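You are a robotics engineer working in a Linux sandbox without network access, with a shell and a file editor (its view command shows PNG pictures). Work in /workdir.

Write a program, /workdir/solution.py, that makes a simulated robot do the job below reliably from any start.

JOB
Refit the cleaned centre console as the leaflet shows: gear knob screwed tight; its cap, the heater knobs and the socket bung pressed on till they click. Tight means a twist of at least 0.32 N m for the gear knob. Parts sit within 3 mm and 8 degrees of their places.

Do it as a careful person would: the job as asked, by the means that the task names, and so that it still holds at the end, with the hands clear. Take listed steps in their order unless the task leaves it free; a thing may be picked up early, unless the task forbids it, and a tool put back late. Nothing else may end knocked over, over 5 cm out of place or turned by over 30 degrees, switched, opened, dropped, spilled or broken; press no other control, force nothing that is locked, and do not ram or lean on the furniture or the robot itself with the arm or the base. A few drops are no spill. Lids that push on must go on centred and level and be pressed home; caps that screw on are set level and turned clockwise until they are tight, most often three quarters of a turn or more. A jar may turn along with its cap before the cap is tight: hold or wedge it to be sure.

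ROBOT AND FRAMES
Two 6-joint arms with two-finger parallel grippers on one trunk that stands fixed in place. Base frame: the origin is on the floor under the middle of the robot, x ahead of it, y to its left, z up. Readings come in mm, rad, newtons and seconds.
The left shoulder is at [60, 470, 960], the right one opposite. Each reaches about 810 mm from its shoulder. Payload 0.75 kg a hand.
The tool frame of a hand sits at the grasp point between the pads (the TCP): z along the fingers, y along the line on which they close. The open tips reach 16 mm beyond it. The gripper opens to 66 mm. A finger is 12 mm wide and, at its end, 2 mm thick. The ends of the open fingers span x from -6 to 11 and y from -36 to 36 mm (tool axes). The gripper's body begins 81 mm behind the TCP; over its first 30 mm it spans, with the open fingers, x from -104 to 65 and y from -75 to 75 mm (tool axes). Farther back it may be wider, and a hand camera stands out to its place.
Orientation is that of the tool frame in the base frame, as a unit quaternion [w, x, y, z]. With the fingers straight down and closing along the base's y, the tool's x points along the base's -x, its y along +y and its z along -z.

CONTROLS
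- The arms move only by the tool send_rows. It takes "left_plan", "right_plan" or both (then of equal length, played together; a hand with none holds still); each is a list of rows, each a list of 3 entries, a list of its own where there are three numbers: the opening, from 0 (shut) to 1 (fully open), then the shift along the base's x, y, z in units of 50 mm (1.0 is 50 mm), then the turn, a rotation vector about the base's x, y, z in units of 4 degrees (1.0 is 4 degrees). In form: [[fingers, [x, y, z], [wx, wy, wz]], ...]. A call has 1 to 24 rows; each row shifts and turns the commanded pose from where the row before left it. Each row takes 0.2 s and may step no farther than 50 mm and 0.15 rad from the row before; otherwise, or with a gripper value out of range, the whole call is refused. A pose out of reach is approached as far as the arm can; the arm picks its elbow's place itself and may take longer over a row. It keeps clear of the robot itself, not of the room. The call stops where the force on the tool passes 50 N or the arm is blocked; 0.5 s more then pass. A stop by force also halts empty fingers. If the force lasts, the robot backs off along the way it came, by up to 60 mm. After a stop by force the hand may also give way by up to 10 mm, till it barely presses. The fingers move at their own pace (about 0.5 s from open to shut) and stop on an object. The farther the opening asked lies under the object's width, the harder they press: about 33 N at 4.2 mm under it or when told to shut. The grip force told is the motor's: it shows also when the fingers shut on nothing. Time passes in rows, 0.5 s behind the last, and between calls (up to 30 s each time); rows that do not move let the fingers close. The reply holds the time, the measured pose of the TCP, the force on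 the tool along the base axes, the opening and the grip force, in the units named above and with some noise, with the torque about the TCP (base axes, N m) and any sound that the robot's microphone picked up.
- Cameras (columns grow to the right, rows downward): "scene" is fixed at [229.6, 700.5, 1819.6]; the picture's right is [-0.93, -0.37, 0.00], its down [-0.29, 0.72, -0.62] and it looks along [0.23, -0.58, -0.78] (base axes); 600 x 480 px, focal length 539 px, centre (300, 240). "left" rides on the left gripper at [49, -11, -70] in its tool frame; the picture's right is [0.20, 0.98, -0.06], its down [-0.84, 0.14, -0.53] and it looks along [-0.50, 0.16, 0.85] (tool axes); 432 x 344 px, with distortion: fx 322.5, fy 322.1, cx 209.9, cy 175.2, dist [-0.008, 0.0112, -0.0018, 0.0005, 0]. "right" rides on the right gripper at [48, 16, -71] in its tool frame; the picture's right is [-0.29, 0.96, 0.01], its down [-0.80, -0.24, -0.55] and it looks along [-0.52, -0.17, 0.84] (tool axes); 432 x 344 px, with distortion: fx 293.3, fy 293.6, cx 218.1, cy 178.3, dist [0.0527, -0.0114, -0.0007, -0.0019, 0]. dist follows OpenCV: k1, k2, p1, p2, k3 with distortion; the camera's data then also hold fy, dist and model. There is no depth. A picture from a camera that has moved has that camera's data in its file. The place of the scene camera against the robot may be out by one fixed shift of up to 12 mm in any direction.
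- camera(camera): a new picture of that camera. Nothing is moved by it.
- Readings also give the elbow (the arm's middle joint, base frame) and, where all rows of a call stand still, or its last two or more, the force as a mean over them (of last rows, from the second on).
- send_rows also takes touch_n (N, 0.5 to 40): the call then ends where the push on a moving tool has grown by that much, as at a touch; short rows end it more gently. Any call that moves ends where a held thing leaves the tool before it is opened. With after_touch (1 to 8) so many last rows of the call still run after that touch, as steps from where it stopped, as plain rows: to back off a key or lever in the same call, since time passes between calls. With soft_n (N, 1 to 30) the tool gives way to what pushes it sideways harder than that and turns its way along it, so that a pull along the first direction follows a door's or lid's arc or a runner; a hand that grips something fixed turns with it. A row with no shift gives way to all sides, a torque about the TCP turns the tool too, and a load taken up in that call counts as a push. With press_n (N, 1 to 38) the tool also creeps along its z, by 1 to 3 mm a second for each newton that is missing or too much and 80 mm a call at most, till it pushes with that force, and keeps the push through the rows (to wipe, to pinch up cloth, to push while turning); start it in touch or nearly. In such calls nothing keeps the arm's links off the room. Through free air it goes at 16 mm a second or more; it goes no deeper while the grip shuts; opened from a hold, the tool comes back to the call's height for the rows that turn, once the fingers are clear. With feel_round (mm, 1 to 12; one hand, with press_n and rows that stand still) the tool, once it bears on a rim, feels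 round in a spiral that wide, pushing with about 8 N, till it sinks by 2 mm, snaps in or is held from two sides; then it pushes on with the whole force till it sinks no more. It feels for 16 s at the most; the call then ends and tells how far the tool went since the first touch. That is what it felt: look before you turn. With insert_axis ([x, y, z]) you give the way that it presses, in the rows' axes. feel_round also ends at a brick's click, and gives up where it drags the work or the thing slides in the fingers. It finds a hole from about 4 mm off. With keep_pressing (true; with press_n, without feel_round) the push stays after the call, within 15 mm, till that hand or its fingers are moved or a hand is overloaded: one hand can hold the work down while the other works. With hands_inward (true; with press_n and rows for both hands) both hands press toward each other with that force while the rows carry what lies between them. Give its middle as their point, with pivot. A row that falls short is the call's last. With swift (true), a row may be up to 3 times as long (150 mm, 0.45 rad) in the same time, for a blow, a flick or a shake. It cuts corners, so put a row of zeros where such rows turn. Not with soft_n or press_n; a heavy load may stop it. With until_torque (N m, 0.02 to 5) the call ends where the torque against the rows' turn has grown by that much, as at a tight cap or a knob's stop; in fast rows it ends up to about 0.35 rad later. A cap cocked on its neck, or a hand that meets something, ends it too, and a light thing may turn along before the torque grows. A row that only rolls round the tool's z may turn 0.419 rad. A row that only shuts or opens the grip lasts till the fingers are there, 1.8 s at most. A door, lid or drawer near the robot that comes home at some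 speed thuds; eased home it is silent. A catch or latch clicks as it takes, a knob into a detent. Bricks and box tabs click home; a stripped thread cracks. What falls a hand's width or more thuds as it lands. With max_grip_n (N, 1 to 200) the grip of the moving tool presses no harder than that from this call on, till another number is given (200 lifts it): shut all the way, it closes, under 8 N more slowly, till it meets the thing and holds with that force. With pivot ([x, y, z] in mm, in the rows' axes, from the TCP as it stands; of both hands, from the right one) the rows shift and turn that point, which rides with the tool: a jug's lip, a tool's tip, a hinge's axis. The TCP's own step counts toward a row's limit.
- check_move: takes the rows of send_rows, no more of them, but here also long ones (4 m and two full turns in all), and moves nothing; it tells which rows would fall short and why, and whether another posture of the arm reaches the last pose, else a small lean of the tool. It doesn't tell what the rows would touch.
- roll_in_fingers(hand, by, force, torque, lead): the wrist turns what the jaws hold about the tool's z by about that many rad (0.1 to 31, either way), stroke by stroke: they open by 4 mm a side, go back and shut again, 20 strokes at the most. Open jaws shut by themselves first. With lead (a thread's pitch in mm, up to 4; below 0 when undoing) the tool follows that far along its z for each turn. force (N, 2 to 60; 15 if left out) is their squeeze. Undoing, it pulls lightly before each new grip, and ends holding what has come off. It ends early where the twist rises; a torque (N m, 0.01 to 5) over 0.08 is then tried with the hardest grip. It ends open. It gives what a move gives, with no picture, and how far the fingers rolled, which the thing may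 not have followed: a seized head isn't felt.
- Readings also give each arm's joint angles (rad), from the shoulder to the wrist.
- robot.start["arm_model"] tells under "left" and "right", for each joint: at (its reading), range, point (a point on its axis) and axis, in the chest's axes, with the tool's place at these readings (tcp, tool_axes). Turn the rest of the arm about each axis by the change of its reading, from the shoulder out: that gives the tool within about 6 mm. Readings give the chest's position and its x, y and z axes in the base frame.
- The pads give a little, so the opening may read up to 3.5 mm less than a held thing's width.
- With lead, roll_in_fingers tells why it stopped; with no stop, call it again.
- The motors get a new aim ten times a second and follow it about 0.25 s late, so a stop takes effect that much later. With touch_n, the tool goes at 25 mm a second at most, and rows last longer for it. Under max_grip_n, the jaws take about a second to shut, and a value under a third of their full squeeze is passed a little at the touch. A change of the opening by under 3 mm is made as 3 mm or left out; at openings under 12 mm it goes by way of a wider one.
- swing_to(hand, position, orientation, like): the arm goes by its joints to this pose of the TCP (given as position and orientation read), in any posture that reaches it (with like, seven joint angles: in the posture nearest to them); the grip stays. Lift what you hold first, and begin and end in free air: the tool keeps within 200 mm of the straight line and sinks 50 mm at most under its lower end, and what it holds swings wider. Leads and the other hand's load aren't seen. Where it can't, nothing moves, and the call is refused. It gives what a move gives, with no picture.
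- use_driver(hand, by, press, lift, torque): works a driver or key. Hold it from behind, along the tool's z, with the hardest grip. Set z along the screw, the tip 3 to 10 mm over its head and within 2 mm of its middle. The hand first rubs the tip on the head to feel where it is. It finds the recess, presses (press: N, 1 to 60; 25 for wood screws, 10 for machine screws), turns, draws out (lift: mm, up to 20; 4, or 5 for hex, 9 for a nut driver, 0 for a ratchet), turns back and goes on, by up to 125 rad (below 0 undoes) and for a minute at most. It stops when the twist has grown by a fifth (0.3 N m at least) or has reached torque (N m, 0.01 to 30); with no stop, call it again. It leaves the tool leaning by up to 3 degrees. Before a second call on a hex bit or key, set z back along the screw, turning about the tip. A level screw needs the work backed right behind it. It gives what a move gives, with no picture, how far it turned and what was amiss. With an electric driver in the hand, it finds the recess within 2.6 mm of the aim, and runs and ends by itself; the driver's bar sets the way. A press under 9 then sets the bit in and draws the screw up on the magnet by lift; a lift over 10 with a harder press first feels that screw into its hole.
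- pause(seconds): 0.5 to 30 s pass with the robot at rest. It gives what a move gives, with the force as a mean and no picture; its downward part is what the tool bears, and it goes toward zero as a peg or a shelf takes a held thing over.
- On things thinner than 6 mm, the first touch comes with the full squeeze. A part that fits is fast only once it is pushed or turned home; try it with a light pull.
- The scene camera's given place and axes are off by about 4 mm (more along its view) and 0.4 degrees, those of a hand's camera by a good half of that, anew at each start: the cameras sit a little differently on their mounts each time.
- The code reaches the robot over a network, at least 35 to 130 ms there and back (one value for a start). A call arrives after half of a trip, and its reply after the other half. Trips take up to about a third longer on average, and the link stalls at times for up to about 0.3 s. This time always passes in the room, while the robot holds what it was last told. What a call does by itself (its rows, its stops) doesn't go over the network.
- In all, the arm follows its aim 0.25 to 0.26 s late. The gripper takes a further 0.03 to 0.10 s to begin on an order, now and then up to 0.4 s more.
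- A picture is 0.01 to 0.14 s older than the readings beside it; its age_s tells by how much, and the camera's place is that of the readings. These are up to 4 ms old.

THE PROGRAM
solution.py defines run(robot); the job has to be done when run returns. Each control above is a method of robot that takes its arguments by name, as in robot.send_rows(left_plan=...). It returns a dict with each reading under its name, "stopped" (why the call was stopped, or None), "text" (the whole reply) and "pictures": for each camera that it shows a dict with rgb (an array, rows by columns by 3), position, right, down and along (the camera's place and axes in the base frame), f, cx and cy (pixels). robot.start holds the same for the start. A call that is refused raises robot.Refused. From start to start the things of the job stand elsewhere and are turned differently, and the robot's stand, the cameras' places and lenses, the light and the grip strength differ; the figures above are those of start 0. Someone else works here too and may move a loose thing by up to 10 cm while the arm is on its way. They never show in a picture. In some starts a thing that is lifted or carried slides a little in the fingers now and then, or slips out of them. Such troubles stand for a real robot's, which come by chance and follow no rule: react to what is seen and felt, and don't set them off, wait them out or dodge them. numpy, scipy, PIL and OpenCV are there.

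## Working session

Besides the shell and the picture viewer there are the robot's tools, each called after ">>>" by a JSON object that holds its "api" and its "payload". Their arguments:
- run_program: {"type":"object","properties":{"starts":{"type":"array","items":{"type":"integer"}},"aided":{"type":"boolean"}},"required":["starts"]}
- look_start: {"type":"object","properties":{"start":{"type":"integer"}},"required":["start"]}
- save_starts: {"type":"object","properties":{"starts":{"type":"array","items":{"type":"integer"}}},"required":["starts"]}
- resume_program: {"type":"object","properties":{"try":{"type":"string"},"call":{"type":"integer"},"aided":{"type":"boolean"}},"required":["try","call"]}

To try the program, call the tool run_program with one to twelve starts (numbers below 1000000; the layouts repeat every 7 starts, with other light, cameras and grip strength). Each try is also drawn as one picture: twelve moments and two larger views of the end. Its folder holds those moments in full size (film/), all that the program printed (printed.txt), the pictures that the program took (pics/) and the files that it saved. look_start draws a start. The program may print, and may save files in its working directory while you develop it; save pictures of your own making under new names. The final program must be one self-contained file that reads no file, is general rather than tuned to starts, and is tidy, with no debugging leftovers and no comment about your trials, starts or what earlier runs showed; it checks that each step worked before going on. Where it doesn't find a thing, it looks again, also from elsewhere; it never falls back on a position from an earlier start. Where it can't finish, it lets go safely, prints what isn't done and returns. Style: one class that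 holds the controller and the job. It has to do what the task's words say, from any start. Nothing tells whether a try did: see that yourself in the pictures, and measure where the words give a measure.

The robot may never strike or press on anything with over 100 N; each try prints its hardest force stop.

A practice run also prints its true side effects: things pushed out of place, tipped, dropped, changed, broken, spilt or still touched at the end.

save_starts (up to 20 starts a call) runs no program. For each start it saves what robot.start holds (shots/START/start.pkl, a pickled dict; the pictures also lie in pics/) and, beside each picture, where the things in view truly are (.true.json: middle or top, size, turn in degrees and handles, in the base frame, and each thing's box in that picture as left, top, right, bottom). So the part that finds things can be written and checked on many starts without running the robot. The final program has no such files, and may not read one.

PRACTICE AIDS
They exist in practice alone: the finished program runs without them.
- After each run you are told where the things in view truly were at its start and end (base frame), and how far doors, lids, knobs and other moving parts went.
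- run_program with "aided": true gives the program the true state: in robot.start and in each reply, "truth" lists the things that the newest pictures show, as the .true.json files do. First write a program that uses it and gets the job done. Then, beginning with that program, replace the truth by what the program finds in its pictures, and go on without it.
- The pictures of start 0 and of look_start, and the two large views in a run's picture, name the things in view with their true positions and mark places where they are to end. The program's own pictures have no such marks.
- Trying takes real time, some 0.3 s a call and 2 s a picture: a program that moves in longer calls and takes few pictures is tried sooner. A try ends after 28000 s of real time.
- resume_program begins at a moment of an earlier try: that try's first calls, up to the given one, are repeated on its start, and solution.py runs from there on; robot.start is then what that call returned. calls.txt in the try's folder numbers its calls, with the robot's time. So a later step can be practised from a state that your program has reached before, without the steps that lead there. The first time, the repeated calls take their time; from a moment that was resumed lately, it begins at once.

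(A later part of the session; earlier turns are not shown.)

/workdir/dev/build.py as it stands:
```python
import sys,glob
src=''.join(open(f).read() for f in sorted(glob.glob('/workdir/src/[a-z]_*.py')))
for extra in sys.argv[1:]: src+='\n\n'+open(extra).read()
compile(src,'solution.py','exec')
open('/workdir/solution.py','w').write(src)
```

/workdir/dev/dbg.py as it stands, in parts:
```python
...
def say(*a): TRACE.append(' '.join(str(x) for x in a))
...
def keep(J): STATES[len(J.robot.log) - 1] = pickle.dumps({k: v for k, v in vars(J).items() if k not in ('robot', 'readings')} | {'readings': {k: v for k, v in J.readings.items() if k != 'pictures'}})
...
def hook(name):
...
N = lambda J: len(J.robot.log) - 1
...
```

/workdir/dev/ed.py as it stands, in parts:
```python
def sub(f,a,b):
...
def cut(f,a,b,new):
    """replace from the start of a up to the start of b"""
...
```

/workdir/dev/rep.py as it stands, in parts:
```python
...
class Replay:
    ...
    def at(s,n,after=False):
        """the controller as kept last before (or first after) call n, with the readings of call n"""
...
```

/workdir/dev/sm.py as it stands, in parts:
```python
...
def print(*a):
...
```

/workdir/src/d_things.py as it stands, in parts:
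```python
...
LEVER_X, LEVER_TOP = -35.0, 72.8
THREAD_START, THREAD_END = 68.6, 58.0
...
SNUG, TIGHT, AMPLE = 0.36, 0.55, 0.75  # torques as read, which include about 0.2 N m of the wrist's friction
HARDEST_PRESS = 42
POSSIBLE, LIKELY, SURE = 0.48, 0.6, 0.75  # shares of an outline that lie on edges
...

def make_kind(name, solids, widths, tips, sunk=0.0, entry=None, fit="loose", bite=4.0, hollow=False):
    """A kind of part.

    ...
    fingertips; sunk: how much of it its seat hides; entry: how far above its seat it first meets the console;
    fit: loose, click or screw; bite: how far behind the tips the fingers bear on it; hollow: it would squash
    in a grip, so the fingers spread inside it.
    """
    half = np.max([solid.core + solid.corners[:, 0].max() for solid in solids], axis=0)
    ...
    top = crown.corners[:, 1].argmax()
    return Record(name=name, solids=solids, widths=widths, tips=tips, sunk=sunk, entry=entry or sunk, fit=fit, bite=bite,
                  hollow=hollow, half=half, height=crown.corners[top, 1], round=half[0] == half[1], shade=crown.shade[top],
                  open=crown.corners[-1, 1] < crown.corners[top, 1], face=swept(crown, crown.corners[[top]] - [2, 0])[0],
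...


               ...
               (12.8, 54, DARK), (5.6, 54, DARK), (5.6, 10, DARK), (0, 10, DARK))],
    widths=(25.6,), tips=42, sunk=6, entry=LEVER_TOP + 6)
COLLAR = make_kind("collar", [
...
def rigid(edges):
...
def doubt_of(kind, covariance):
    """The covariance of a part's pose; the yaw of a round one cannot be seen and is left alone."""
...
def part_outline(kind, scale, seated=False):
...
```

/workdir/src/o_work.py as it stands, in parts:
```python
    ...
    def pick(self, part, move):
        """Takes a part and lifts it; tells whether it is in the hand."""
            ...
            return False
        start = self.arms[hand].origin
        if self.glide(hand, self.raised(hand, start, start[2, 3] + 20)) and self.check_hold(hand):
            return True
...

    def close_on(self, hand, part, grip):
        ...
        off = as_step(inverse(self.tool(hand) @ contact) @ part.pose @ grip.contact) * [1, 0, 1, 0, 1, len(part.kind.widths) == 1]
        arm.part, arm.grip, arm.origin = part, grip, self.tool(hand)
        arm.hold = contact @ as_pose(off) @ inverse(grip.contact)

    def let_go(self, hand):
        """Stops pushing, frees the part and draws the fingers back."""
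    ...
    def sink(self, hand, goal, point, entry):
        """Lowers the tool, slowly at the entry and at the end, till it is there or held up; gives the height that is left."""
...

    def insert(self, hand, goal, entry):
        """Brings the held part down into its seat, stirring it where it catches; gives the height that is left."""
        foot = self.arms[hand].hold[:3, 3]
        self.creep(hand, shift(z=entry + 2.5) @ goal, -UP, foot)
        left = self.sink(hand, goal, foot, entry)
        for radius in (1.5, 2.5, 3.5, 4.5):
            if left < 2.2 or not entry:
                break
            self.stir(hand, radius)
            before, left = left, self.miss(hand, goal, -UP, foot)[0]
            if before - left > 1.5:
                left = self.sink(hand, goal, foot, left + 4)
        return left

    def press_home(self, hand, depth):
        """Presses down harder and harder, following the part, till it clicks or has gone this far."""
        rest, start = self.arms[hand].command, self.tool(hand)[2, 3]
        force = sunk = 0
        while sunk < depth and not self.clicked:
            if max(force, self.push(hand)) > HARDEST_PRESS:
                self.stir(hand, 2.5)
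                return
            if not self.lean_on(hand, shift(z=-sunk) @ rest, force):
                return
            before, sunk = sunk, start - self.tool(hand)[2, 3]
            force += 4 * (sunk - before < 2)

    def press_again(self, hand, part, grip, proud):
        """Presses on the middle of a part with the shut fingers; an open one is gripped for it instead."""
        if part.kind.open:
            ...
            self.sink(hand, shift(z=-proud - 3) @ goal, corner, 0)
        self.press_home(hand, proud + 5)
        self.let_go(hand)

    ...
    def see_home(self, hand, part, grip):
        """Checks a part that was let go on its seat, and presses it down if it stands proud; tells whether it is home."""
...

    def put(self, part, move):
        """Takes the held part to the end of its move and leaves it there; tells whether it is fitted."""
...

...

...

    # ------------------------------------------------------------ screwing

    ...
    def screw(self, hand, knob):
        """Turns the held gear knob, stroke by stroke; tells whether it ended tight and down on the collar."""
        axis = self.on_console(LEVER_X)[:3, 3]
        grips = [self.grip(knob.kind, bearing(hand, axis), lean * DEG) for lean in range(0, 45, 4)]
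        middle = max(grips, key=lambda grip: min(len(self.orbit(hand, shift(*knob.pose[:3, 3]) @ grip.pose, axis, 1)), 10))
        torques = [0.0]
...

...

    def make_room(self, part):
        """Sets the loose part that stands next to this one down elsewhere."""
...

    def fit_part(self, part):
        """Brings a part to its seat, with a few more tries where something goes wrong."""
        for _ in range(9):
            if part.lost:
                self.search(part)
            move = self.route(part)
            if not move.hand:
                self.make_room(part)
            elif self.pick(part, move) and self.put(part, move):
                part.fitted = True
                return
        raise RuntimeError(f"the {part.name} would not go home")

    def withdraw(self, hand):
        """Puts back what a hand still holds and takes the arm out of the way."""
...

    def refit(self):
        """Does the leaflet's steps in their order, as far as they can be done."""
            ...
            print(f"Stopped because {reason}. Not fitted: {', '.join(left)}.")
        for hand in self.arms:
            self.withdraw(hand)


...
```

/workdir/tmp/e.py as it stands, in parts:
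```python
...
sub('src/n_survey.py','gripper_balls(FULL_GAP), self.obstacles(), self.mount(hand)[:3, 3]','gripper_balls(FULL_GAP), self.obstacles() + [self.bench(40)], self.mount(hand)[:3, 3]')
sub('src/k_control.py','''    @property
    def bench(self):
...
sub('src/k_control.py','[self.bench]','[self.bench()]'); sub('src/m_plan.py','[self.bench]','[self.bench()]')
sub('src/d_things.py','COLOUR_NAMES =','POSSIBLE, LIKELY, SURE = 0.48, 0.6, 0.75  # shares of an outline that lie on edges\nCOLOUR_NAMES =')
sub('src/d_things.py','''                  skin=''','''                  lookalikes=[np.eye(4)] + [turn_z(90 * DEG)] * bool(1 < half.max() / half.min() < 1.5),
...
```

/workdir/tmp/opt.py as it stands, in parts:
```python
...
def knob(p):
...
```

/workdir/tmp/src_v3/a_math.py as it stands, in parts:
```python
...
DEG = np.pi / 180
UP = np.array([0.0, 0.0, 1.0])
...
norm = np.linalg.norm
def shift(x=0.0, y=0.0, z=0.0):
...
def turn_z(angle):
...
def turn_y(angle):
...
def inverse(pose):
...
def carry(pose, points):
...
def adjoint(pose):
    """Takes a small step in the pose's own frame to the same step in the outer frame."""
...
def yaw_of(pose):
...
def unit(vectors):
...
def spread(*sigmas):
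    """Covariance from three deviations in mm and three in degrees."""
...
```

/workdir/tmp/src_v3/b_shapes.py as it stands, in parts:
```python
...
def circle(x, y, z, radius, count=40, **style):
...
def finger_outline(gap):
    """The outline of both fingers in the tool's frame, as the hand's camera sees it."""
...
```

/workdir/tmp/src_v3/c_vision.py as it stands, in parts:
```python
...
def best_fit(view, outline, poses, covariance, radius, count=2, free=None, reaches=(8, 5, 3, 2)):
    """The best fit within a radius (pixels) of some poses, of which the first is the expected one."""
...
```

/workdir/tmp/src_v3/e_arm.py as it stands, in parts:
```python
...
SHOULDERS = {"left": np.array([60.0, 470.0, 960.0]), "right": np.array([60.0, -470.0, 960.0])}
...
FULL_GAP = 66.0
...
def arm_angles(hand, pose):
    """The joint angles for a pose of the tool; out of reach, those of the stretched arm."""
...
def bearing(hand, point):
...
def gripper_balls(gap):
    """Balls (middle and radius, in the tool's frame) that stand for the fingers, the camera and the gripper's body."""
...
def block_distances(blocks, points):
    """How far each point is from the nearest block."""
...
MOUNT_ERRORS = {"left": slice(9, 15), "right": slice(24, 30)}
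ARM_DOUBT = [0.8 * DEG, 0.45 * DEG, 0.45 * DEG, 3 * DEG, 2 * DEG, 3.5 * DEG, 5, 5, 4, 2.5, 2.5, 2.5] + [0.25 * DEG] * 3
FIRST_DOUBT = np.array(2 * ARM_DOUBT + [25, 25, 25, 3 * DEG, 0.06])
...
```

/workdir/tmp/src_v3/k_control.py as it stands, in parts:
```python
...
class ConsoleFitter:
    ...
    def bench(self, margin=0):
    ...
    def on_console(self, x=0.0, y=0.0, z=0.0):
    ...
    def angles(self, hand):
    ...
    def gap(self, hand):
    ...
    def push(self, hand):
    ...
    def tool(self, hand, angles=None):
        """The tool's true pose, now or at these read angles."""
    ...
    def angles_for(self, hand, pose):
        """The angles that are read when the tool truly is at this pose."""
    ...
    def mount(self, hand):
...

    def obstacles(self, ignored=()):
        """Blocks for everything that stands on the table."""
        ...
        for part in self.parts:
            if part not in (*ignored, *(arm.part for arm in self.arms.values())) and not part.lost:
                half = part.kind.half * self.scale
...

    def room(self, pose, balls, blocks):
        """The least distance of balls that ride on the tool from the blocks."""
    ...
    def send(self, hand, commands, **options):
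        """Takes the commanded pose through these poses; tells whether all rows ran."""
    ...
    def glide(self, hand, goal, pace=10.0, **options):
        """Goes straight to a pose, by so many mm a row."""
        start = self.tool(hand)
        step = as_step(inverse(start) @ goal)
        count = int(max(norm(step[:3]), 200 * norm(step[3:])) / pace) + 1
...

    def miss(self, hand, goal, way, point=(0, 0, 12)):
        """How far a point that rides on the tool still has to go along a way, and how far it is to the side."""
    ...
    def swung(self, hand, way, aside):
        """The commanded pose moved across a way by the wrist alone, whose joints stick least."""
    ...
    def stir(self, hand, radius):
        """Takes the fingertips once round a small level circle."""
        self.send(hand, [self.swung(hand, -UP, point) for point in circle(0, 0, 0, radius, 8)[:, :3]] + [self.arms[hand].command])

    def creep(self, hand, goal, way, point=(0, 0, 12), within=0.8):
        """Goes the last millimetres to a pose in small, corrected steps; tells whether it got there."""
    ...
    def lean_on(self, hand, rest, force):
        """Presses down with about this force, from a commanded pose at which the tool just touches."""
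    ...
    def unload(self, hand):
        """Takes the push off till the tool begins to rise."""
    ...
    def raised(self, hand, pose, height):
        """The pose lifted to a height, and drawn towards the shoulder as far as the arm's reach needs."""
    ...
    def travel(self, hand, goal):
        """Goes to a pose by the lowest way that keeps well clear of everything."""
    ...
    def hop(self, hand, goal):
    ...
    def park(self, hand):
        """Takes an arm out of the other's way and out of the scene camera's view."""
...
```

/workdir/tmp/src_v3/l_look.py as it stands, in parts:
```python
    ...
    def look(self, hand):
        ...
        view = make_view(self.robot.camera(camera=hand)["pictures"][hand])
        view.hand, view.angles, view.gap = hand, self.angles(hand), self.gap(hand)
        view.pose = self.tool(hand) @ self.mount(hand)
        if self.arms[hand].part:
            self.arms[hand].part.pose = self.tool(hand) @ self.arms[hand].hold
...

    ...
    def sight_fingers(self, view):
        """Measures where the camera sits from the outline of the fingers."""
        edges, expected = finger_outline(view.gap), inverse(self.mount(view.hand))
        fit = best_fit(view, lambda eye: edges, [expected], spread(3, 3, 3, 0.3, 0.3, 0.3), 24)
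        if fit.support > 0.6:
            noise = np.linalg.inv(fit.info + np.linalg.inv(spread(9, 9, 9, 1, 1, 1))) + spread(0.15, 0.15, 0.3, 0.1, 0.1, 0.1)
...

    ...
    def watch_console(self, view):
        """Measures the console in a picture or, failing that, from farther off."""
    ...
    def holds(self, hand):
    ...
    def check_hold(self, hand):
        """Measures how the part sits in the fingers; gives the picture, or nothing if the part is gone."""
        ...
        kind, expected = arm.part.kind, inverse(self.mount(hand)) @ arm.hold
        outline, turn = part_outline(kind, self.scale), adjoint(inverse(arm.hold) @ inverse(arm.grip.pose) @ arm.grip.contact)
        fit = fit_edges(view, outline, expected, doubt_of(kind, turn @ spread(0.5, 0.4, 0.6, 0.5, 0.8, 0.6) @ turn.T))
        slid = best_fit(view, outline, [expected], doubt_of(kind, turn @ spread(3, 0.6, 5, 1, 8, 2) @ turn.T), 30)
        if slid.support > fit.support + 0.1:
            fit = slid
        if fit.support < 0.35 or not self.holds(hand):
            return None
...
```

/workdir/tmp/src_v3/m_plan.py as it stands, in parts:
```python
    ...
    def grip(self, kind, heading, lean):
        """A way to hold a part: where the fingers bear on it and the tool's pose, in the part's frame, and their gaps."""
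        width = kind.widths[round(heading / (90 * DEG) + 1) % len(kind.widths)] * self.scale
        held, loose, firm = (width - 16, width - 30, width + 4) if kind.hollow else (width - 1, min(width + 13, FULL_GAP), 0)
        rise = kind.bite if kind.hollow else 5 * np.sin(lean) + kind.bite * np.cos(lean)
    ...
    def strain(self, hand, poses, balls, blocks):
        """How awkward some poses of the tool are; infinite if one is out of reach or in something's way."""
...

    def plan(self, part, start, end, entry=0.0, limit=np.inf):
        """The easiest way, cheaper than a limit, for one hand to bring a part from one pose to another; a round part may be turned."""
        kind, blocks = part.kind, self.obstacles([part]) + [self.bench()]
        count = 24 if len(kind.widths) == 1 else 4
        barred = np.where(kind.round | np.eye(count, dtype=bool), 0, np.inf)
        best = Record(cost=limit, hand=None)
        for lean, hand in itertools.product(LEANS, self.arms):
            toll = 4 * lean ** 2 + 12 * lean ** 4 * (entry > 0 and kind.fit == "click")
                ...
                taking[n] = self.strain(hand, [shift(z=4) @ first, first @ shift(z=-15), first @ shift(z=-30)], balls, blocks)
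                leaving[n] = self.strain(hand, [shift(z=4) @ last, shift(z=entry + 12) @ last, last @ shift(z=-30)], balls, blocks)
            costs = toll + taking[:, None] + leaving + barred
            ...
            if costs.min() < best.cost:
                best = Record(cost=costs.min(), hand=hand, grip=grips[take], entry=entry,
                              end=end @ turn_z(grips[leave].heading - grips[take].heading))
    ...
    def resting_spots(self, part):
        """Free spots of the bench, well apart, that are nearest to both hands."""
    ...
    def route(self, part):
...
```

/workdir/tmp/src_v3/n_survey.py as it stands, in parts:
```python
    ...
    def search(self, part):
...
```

```bash
cd /workdir; cp -r src tmp/src_v4; cat dev/ed.py; cat > tmp/e1.py <<'E'
import sys; sys.path.insert(0,'dev')
from ed import *
sub('e_arm','5, 5, 4, 2.5, 2.5, 2.5]','5, 5, 4, 3, 3, 4]')
sub('l_look','''        view.hand, view.angles, view.gap = hand, self.angles(hand), self.gap(hand)
        view.pose = self.tool(hand) @ self.mount(hand)
''','''        view.hand, view.angles, view.gap = hand, arm_angles(hand, view.stated @ inverse(self.arms[hand].mount)), self.gap(hand)
        view.pose = self.tool(hand, view.angles) @ self.mount(hand)
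''')
sub('l_look','''        edges, expected = finger_outline(view.gap), inverse(self.mount(view.hand))
        fit = best_fit(view, lambda eye: edges, [expected], spread(3, 3, 3, 0.3, 0.3, 0.3), 24)
''','''        outline, expected = rigid(finger_outline(view.gap)), inverse(self.mount(view.hand))
        poses = [shift(*depth * unit(expected[:3, 3])) @ expected for depth in range(-12, 13, 4)]
        fit = max((best_fit(view, outline, [pose], spread(3, 3, 3, 0.3, 0.3, 0.3), 36) for pose in poses), key=lambda fit: fit.support)
''')
sub('l_look','''        slid = best_fit(view, outline, [expected], doubt_of(kind, turn @ spread(3, 0.6, 5, 1, 8, 2) @ turn.T), 30)
        if slid.support > fit.support + 0.1:
            fit = slid
''','''        for pivot in (0, -15, 15, -30, 30):
            pose = expected @ pads @ turn_y(pivot * DEG) @ inverse(pads)
            slid = best_fit(view, outline, [pose], doubt_of(kind, turn @ spread(3, 0.6, 5, 1, 8, 2) @ turn.T), 30)
            fit = slid if slid.support > fit.support + 0.1 else fit
            if fit.support > 0.65:
                break
''')
sub('l_look','''        outline, turn = part_outline(kind, self.scale), adjoint(inverse(arm.hold) @ inverse(arm.grip.pose) @ arm.grip.contact)
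''','''        pads = inverse(arm.hold) @ inverse(arm.grip.pose) @ arm.grip.contact
        outline, turn = part_outline(kind, self.scale), adjoint(pads)
''')
sub('m_plan','''        barred = np.where(kind.round | np.eye(count, dtype=bool), 0, np.inf)
''','''        spanned = [self.grip(kind, 2 * np.pi * n / count, 0).loose < FULL_GAP for n in range(count)]
        barred = np.where((kind.round | np.eye(count, dtype=bool)) & spanned, 0, np.inf)
''')
sub('m_plan','min(width + 13, FULL_GAP), 0)','width + 13, 0)')
sub('k_control','''        self.send(hand, [self.swung(hand, -UP, point) for point in circle(0, 0, 0, radius, 8)[:, :3]] + [self.arms[hand].command])
''','''        commands = [self.swung(hand, -UP, point) for point in circle(0, 0, 0, radius, 8)[:, :3]]
        return self.send(hand, commands + [self.arms[hand].command])
''')
sub('d_things','''def make_kind(name, solids, widths, tips, sunk=0.0, entry=None, fit="loose", bite=4.0, hollow=False):''','''def make_kind(name, solids, widths, tips, sunk=0.0, entry=None, mouth=0.0, fit="loose", bite=4.0, hollow=False):''')
sub('d_things','''    fit: loose, click or screw; bite: how far behind the tips the fingers bear on it; hollow: it would squash
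    in a grip, so the fingers spread inside it.
''','''    mouth: how far it is over the lever by then; fit: loose, click or screw; bite: how far behind the tips the
    fingers bear on it; hollow: it would squash in a grip, so the fingers spread inside it.
''')
sub('d_things','''entry=entry or sunk, fit=fit, bite=bite,
                  hollow=hollow,''','''entry=entry or sunk, mouth=mouth, fit=fit,
                  bite=bite, hollow=hollow,''')
sub('d_things','sunk=6, entry=LEVER_TOP + 6)','sunk=6, entry=LEVER_TOP + 6 - 34, mouth=34)')
cut('o_work','    def insert(','    def press_again(','''    def insert(self, hand, goal, entry):
        """Brings the held part down into its seat, stirring it where it catches; gives the height that is left.

        A part that has entered is stirred only a little, for it would drag the console along.
        """
        foot = carry(self.arms[hand].hold, self.arms[hand].part.kind.mouth * UP / 2)
        self.creep(hand, shift(z=entry + 2.5) @ goal, -UP, foot)
        left, radius = self.sink(hand, goal, foot, entry), 1.5
        while entry and left > 2.2 and radius < (5 if left > entry - 2.5 else 3):
            self.stir(hand, radius)
            before, left, radius = left, self.miss(hand, goal, -UP, foot)[0], radius + 1
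            if before - left > 1.5:
                left = self.sink(hand, goal, foot, left + 4)
                radius = 1.5 if before - left > 5 else radius
        return left

    def press_home(self, hand, depth, hardest):
        """Presses down harder and harder, at last with stirring, till the part clicks, has gone this far or stays put."""
        rest, start = self.arms[hand].command, self.tool(hand)[2, 3]
        force = sunk = 0
        while sunk < depth and not self.clicked:
            at_limit = max(force - 12, self.push(hand)) > hardest
            done = self.stir(hand, 2.5) if at_limit else self.lean_on(hand, shift(z=-sunk) @ rest, force)
            before, sunk = sunk, max(sunk, start - self.tool(hand)[2, 3])
            if not done or at_limit and sunk - before < 0.7:
                return
            force += 4 * (sunk - before < 2 and not at_limit)

''')
sub('o_work','self.press_home(hand, proud + 5)','self.press_home(hand, proud + 5, HARD_PRESS)')
sub('d_things','HARDEST_PRESS = 42','FIRM_PRESS, HARD_PRESS = 38, 44')
cut('o_work','    def put(','    # ------------------------------------------------------------ screwing','''    def put_back(self, hand):
        """Returns the held part to where it was taken."""
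        arm, pose = self.arms[hand], self.tool(hand)
        self.glide(hand, self.raised(hand, pose, pose[2, 3] + 2 * arm.part.kind.mouth))
        level = arm.origin @ inverse(arm.hold)
        goal = level if self.feasible(hand, level) else arm.origin @ arm.grip.pose
        self.hop(hand, self.raised(hand, goal, goal[2, 3] + 20))
        self.insert(hand, goal, 0)
        self.unload(hand)
        self.let_go(hand)

    def put(self, part, move):
        """Takes the held part to the end of its move and leaves it there; tells whether it is fitted."""
        hand, arm, kind = move.hand, self.arms[move.hand], part.kind
        relative = inverse(self.on_console()) @ move.end

        def above(height):
            return shift(z=height) @ self.on_console() @ relative @ inverse(arm.hold)

        self.sounds, entry, height = "", move.entry, move.height
        self.travel(hand, self.raised(hand, above(height + 25), 0))
        for _ in range(3):
            view = self.holds(hand) and self.glide(hand, above(height + 12)) and self.check_hold(hand)
            if view and height == move.height > 0:
                self.watch_console(view)
            if not self.holds(hand):
                self.let_go(hand)
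                part.pose, part.lost = move.end, True
                return move.entry and self.see_home(hand, part, move.grip)
            if not view or not self.feasible(hand, above(entry + 4)):
                self.put_back(hand)
                return False
            self.glide(hand, above(entry + 10))
            left = self.insert(hand, above(0), entry)
            if left < (entry - 2 if kind.hollow or kind.fit == "click" else 3.2) or not entry:
                break
            entry = height = min(entry, max(left + 2, kind.sunk * self.scale))
        if not move.entry:
            self.unload(hand)
            self.let_go(hand)
            part.pose = move.end
            return False
        if kind.fit == "screw":
            return self.screw(hand, part)
        if left > move.entry - 2:
            self.put_back(hand)
            return False
        if kind.fit == "click" or left > 1.5:
            self.press_home(hand, left + (6 if kind.fit == "click" else 3), FIRM_PRESS)
        self.let_go(hand)
        return self.see_home(hand, part, move.grip)

''')
sub('o_work','''        start = self.arms[hand].origin
''','''        start = self.tool(hand)
''')
sub('o_work','part, grip, self.tool(hand)\n','part, grip, part.pose\n')
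sub('o_work','''        axis = self.on_console(LEVER_X)[:3, 3]
''','''        axis = self.on_console(LEVER_X, 0, THREAD_START)[:3, 3]
''')
sub('o_work','shift(*knob.pose[:3, 3]) @ grip.pose, axis, 1)','shift(*axis) @ grip.pose, axis, 1)')
cut('o_work','    def make_room(','    def fit_part(','''    def neighbours(self, part, distance):
        """The other loose parts within a distance, nearest first."""
        others = {other: norm((other.pose - part.pose)[:2, 3]) for other in self.parts
                  if other is not part and not other.fitted and not other.lost}
        return [other for other in sorted(others, key=others.get) if others[other] < distance]

    def set_aside(self, part, crowded):
        """Sets a loose part down well away from a crowded point; tells whether a hand could try."""
        for spot in self.resting_spots(part):
            move = self.plan(part, part.pose, shift(*spot) @ turn_z(yaw_of(part.pose)))
            if move.hand and norm(spot - crowded) > 120:
                if self.pick(part, move):
                    self.put(part, move)
                if part.lost:
                    self.search(part)
                return True
        return False

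    def hemmed_in(self, part):
        """The loose parts that would be much harder to take once this one stands on its seat."""
        seated = Record(**vars(part) | {"pose": self.on_console(*part.seat)})
        costs = {other: self.plan(other, other.pose, other.pose).cost for other in self.neighbours(seated, 160) if other is not part}
        self.parts.append(seated)
        hemmed = [other for other, cost in costs.items() if self.plan(other, other.pose, other.pose).cost > cost + 6]
        self.parts.pop()
        return hemmed

''')
sub('o_work','''        for _ in range(9):
            if part.lost:
                self.search(part)
            move = self.route(part)
            if not move.hand:
                self.make_room(part)
            elif self.pick(part, move) and self.put(part, move):
                part.fitted = True
                return
''','''        for other in self.hemmed_in(part):
            self.set_aside(other, other.pose[:3, 3])
        for _ in range(9):
            if part.lost:
                self.search(part)
            move = self.route(part)
            if move.hand and self.pick(part, move) and self.put(part, move):
                part.fitted = True
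                return
            if not move.hand and not any(self.set_aside(other, part.pose[:3, 3]) for other in self.neighbours(part, 120)):
                raise RuntimeError(f"no hand can take the {part.name} where it lies")
''')
cut('o_work','    def withdraw(','    def refit(','')
sub('o_work','''        for hand in self.arms:
            self.withdraw(hand)
''','''        for hand, arm in self.arms.items():
            if arm.part:
                self.put_back(hand)
            self.park(hand)
''')
sub('m_plan','''    def plan(self''','''    def feasible(self, hand, pose):
        """Whether a hand that holds a part can go to a pose."""
        return self.strain(hand, [shift(z=3) @ pose], gripper_balls(self.gap(hand)), self.obstacles() + [self.bench()]) < np.inf

    def plan(self''')
sub('m_plan','''        best = Record(cost=limit, hand=None)
''','''        best, height = Record(cost=limit, hand=None), entry and entry + kind.mouth * self.scale
''')
sub('m_plan','shift(z=entry + 12) @ last','shift(z=height + 12) @ last')
sub('m_plan','grip=grips[take], entry=entry,','grip=grips[take], entry=entry, height=height,')
E
python tmp/e1.py; grep -n "class Record" -A12 src/a_math.py; grep -n "Record" src/a_math.py
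```

```text
def sub(f,a,b):
    f='/workdir/'+f; s=open(f).read(); assert s.count(a)==1,(f,a,s.count(a)); open(f,'w').write(s.replace(a,b))
def cut(f,a,b,new):
    """replace from the start of a up to the start of b"""
    f='/workdir/'+f; s=open(f).read(); assert s.count(a)==1,(f,a,s.count(a)); i=s.index(a); j=s.index(b,i+1) if b else len(s); open(f,'w').write(s[:i]+new+s[j:])
3:from types import SimpleNamespace as RecordTraceback (most recent call last):
  File "/workdir/tmp/e1.py", line 3, in <module>
    sub('e_arm','5, 5, 4, 2.5, 2.5, 2.5]','5, 5, 4, 3, 3, 4]')
    ~~~^^^^^^^^^^^^^^^^^^^^^^^^^^^^^^^^^^^^^^^^^^^^^^^^^^^^^^^
  File "/workdir/dev/ed.py", line 2, in sub
    f='/workdir/'+f; s=open(f).read(); assert s.count(a)==1,(f,a,s.count(a)); open(f,'w').write(s.replace(a,b))
                       ~~~~^^^
FileNotFoundError: [Errno 2] No such file or directory: '/workdir/e_arm'
```

```bash
cd /workdir; sed -i "s#f='/workdir/'+f;#f='/workdir/'+(f if '/' in f else f'src/{f}.py');#" dev/ed.py; python tmp/e1.py; cat > tmp/e2.py <<'E'
import sys; sys.path.insert(0,'dev')
from ed import *
cut('o_work','    def neighbours(','    def set_aside(','''    def neighbours(self, part, pose, distance):
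        """The other loose parts within a distance of a pose, nearest first."""
        others = sorted(self.parts, key=lambda other: norm((other.pose - pose)[:2, 3]))
        return [other for other in others
                if other is not part and not other.fitted and not other.lost and norm((other.pose - pose)[:2, 3]) < distance]

''')
cut('o_work','    def hemmed_in(','    def fit_part(','''    def hemmed_in(self, part):
        """The loose parts that would be much harder to take once this one stands on its seat."""
        seat, costs = self.on_console(*part.seat), []
        others = self.neighbours(part, seat, 160)
        for pose in (seat, part.pose):
            part.pose = pose
            costs.append([self.plan(other, other.pose, other.pose).cost for other in others])
        return [other for other, then, now in zip(others, *costs) if then > now + 6]

''')
sub('o_work','''            if not move.hand and not any(self.set_aside(other, part.pose[:3, 3]) for other in self.neighbours(part, 120)):''',
'''            if not move.hand and not any(self.set_aside(other, part.pose) for other in self.neighbours(part, part.pose, 120)):''')
sub('o_work','self.set_aside(other, other.pose[:3, 3])','self.set_aside(other, other.pose)')
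sub('o_work','norm(spot - crowded) > 120','norm(spot - crowded[:3, 3]) > 120')
sub('o_work','from a crowded point','from a crowded place')
sub('k_control','''    def obstacles(self, ignored=()):''','''    def obstacles(self, ignored=None):''')
sub('k_control','''            if part not in (*ignored, *(arm.part for arm in self.arms.values())) and not part.lost:''','''            if not (part is ignored or part.lost or any(part is arm.part for arm in self.arms.values())):''')
E
python tmp/e2.py; sed -i 's/self.obstacles(\[part\])/self.obstacles(part)/' src/*.py; python dev/build.py dev/dbg.py; cat > tmp/t32.py <<'E'
import sys; sys.path.insert(0,'dev')
from rep import *
from multiprocessing import Pool
def go(f):
    R=Replay(f); J=R.at(0); t=time.time(); out=[]
    for p in J.parts:
        h=J.hemmed_in(p)
        if h: out.append((p.name,[(o.name,o.pose[:2,3].round().tolist(),round(J.plan(o,o.pose,o.pose).cost,1)) for o in h]))
        p.pose=J.on_console(*p.seat); p.fitted=True
    return f,out,'%.0fs'%(time.time()-t)
for r in Pool(4).map(go,['028_start%d'%n for n in range(28,35)]): print(r)
E
python tmp/t32.py; nproc
```

```text
('028_start28', [], '1s')
('028_start29', [], '4s')
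('028_start30', [], '2s')
('028_start31', [], '1s')
('028_start32', [], '3s')
('028_start33', [], '0s')
('028_start34', [], '1s')
2
```

```bash
cd /workdir; for f in 027_start18 028_start25 028_start32; do python dev/sm.py -a $f | grep -E "^(heater|socket)" | cut -c1-170; grep -E "^   (heater|socket)" runs/$f/trace.txt; done; cat > tmp/t32.py <<'E'
import sys; sys.path.insert(0,'dev')
from rep import *
np.set_printoptions(precision=2)
for f in ('028_start32',):
    R=Replay(f); J=R.at(0)
    part=max([p for p in J.parts if p.name=='heater knob'],key=lambda p:p.pose[0,3]); print(part.name,part.pose[:3,3],[norm((part.pose[:3,3]-s)[:2]) for s in SHOULDERS.values()], (inverse(J.on_console())@part.pose)[:3,3])
    blocks=J.obstacles(part)+[J.bench()]; hand='left'
    for lean in (28,32,36,40,44,48,52):
      for dh in (0,15,30):
        g=J.grip(part.kind,bearing(hand,part.pose[:3,3])-yaw_of(part.pose)+dh*DEG,lean*DEG); first=part.pose@g.pose; balls=gripper_balls(g.loose)
        P=[shift(z=4)@first,first@shift(z=-15),first@shift(z=-30)]
        rooms=[min(J.room(p,balls,[b]) for p in P) for b in blocks]; i=np.argmin(rooms); d=block_distances(blocks,carry(P[0],balls[:,:3]))-balls[:,3]
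        if J.angles_for(hand,P[0])[2]>.5: print(lean,dh,J.angles_for(hand,P[0]),'room %.1f'%rooms[i],blocks[i].round().tolist()[:2],balls[d.argmin()],'body %.1f'%d[48:].min())
E
python tmp/t32.py
```

```text
socket bung 365: L50/5.3(rest) m88 h74~2 h69 s0 L8/1.0 m88 h86 h92 c3 s15 s5 P44 i1.0(96) s5 snap P16 i-0.1(97)
heater knob 471: L16/1.7 m94 h95 h95 s2 P41 i0.9(95) s5 snap P28 i0.3(95)
heater knob 540: L50/10.4(rest) m72 h67 h68~4 s-1 L0/0.7 m82 h78 h91 c3 s1 P46 i0.6(94) s4 snap P27 i-0.1(94)
   socket bung False [753.1 218.3 741.7] -101 [73 39 41]
   heater knob False [589.9 264.7 742.2] -101 [60 61 67]
   heater knob False [681.3 164.5 742.1] -101 [62 63 69]
socket bung 350: L50/5.1(rest) m84 h66 h74~4 s-1 L8/1.0 m89 h86 h92 s11 s6 snap P25 i0.0(96)
heater knob 418: L32/5.9 m76 h81 h89 s2 snap P18 i0.9(95)
heater knob 460: L4/0.9 m90 h98 h96 s2 snap P31 i0.4(95)
   socket bung False [752.1 218.4 742.3] -101 [60 33 33]
   heater knob False [680.9 163.6 742.7] -101 [45 48 51]
   heater knob False [589.8 263.3 742.6] -101 [43 44 48]
socket bung 332: L50/5.3(rest) m83 h76 h72 s-1 L8/1.0 m87 h85 h88 s5 snap P24 i0.6(94)
heater knob 408: L20/1.7 m84 h93 h90 s2 snap P17 i0.8(93)
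heater knob 446: noroute
   socket bung False [753.3 218.9 741.5] -101 [67 35 31]
   heater knob False [590.5 265.1 741.8] -101 [45 48 52]
   heater knob False [681.7 163.8 741.9] -101 [43 44 48]
heater knob [681.71 163.78 741.89] [np.float64(693.02913423261), np.float64(887.8028932946265)] [-200.18  122.54  -43.54]
28 0 [-0.47  1.24  0.52  0.04  0.9  -0.01] room 5.8 [524.0, -10.0] [ 16.5  -42.58 -24.     0.  ] body 8.9
32 0 [-0.47  1.15  0.72  0.04  0.71 -0.01] room 3.5 [524.0, -10.0] [ 19.02 -28.18 -36.     0.  ] body 7.4
32 15 [-0.52  1.18  0.66  0.27  0.78 -0.44] room 5.9 [524.0, -10.0] [ 55. -24. -73.  10.] body 5.9
36 0 [-0.47  1.1   0.86  0.04  0.56 -0.01] room 0.8 [524.0, -10.0] [ 19.02 -28.18 -36.     0.  ] body 2.5
36 15 [-0.53  1.13  0.81  0.35  0.64 -0.52] room -0.3 [524.0, -10.0] [ 55. -24. -73.  10.] body -0.3
36 30 [-0.58  1.22  0.61  0.52  0.85 -0.87] room -1.8 [602.0, 141.0] [ 40. -24. -73.  10.] body -1.8
40 0 [-0.47  1.06  0.97  0.04  0.42 -0.01] room -2.0 [524.0, -10.0] [ 19.02 -28.18 -36.     0.  ] body -0.9
40 15 [-0.54  1.09  0.92  0.47  0.51 -0.64] room -6.7 [524.0, -10.0] [ 55. -24. -73.  10.] body -6.7
40 30 [-0.59  1.17  0.74  0.64  0.74 -1.  ] room -6.7 [524.0, -10.0] [ 55. -24. -73.  10.] body -6.7
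44 0 [-0.47  1.04  1.06  0.05  0.29 -0.02] room -5.0 [524.0, -10.0] [ 19.02 -28.18 -36.     0.  ] body -1.0
44 15 [-0.54  1.06  1.    0.64  0.41 -0.82] room -13.3 [524.0, -10.0] [ 55. -24. -73.  10.] body -13.3
44 30 [-0.6   1.14  0.83  0.79  0.66 -1.15] room -13.3 [524.0, -10.0] [ 55. -24. -73.  10.] body -13.3
48 0 [-0.47  1.02  1.13  0.06  0.16 -0.03] room -8.6 [524.0, -10.0] [ 54. -64. -92.  12.] body -8.6
48 15 [-0.55  1.05  1.07  0.91  0.33 -1.08] room -20.1 [524.0, -10.0] [ 55. -24. -73.  10.] body -20.1
48 30 [-0.61  1.13  0.91  0.96  0.61 -1.32] room -20.1 [524.0, -10.0] [ 55. -24. -73.  10.] body -20.1
52 0 [-0.47  1.02  1.19  0.15  0.04 -0.12] room -16.4 [524.0, -10.0] [ 54. -64. -92.  12.] body -16.4
52 15 [-0.55  1.04  1.13  1.27  0.29 -1.45] room -26.7 [524.0, -10.0] [ 55. -24. -73.  10.] body -26.7
52 30 [-0.62  1.12  0.96  1.15  0.58 -1.51] room -26.9 [524.0, -10.0] [ 55. -24. -73.  10.] body -26.9
```

```bash
cd /workdir; sed -i 's/then > now + 6/then > now + 2.5/' src/o_work.py; python dev/build.py dev/dbg.py; cat > tmp/t32.py <<'E'
import sys; sys.path.insert(0,'dev')
from rep import *
from multiprocessing import Pool
def go(f):
    R=Replay(f); J=R.at(0); t=time.time(); out=[]
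    for p in J.parts:
        h=J.hemmed_in(p); b=[J.plan(o,o.pose,o.pose).cost for o in h]
        p.pose=J.on_console(*p.seat); p.fitted=True
        if h: out.append((p.name,[(o.name,o.pose[:2,3].round().tolist(),'%.1f %.1f'%(c,J.plan(o,o.pose,o.pose).cost)) for o,c in zip(h,b)]))
    return f,out,'%.0fs'%(time.time()-t)
for r in Pool(2).map(go,['028_start%d'%n for n in range(28,35)]+['028_start25','027_start18']): print(r)
E
python tmp/t32.py
```

```text
('028_start28', [], '0s')
('028_start29', [], '2s')
('028_start30', [], '1s')
('028_start31', [], '1s')
('028_start32', [('heater knob', [('heater knob', [682.0, 164.0], '6.2 9.9')])], '2s')
('028_start33', [], '0s')
('028_start34', [], '1s')
('028_start25', [], '2s')
('027_start18', [('heater knob', [('heater knob', [681.0, 164.0], '5.8 9.4')])], '2s')
```

```bash
cd /workdir; cat >> dev/dbg.py <<'E'
@hook('put_back')
def _(J, go, *a): keep(J); say('NOTE putback%d' % N(J)); return go()
@hook('set_aside')
def _(J, go, p, *a): say('NOTE aside', p.name); return go()
E
python dev/build.py dev/dbg.py; python -c "import solution"; python -m pyflakes solution.py 2>/dev/null | head
```

```text
(no output)
```

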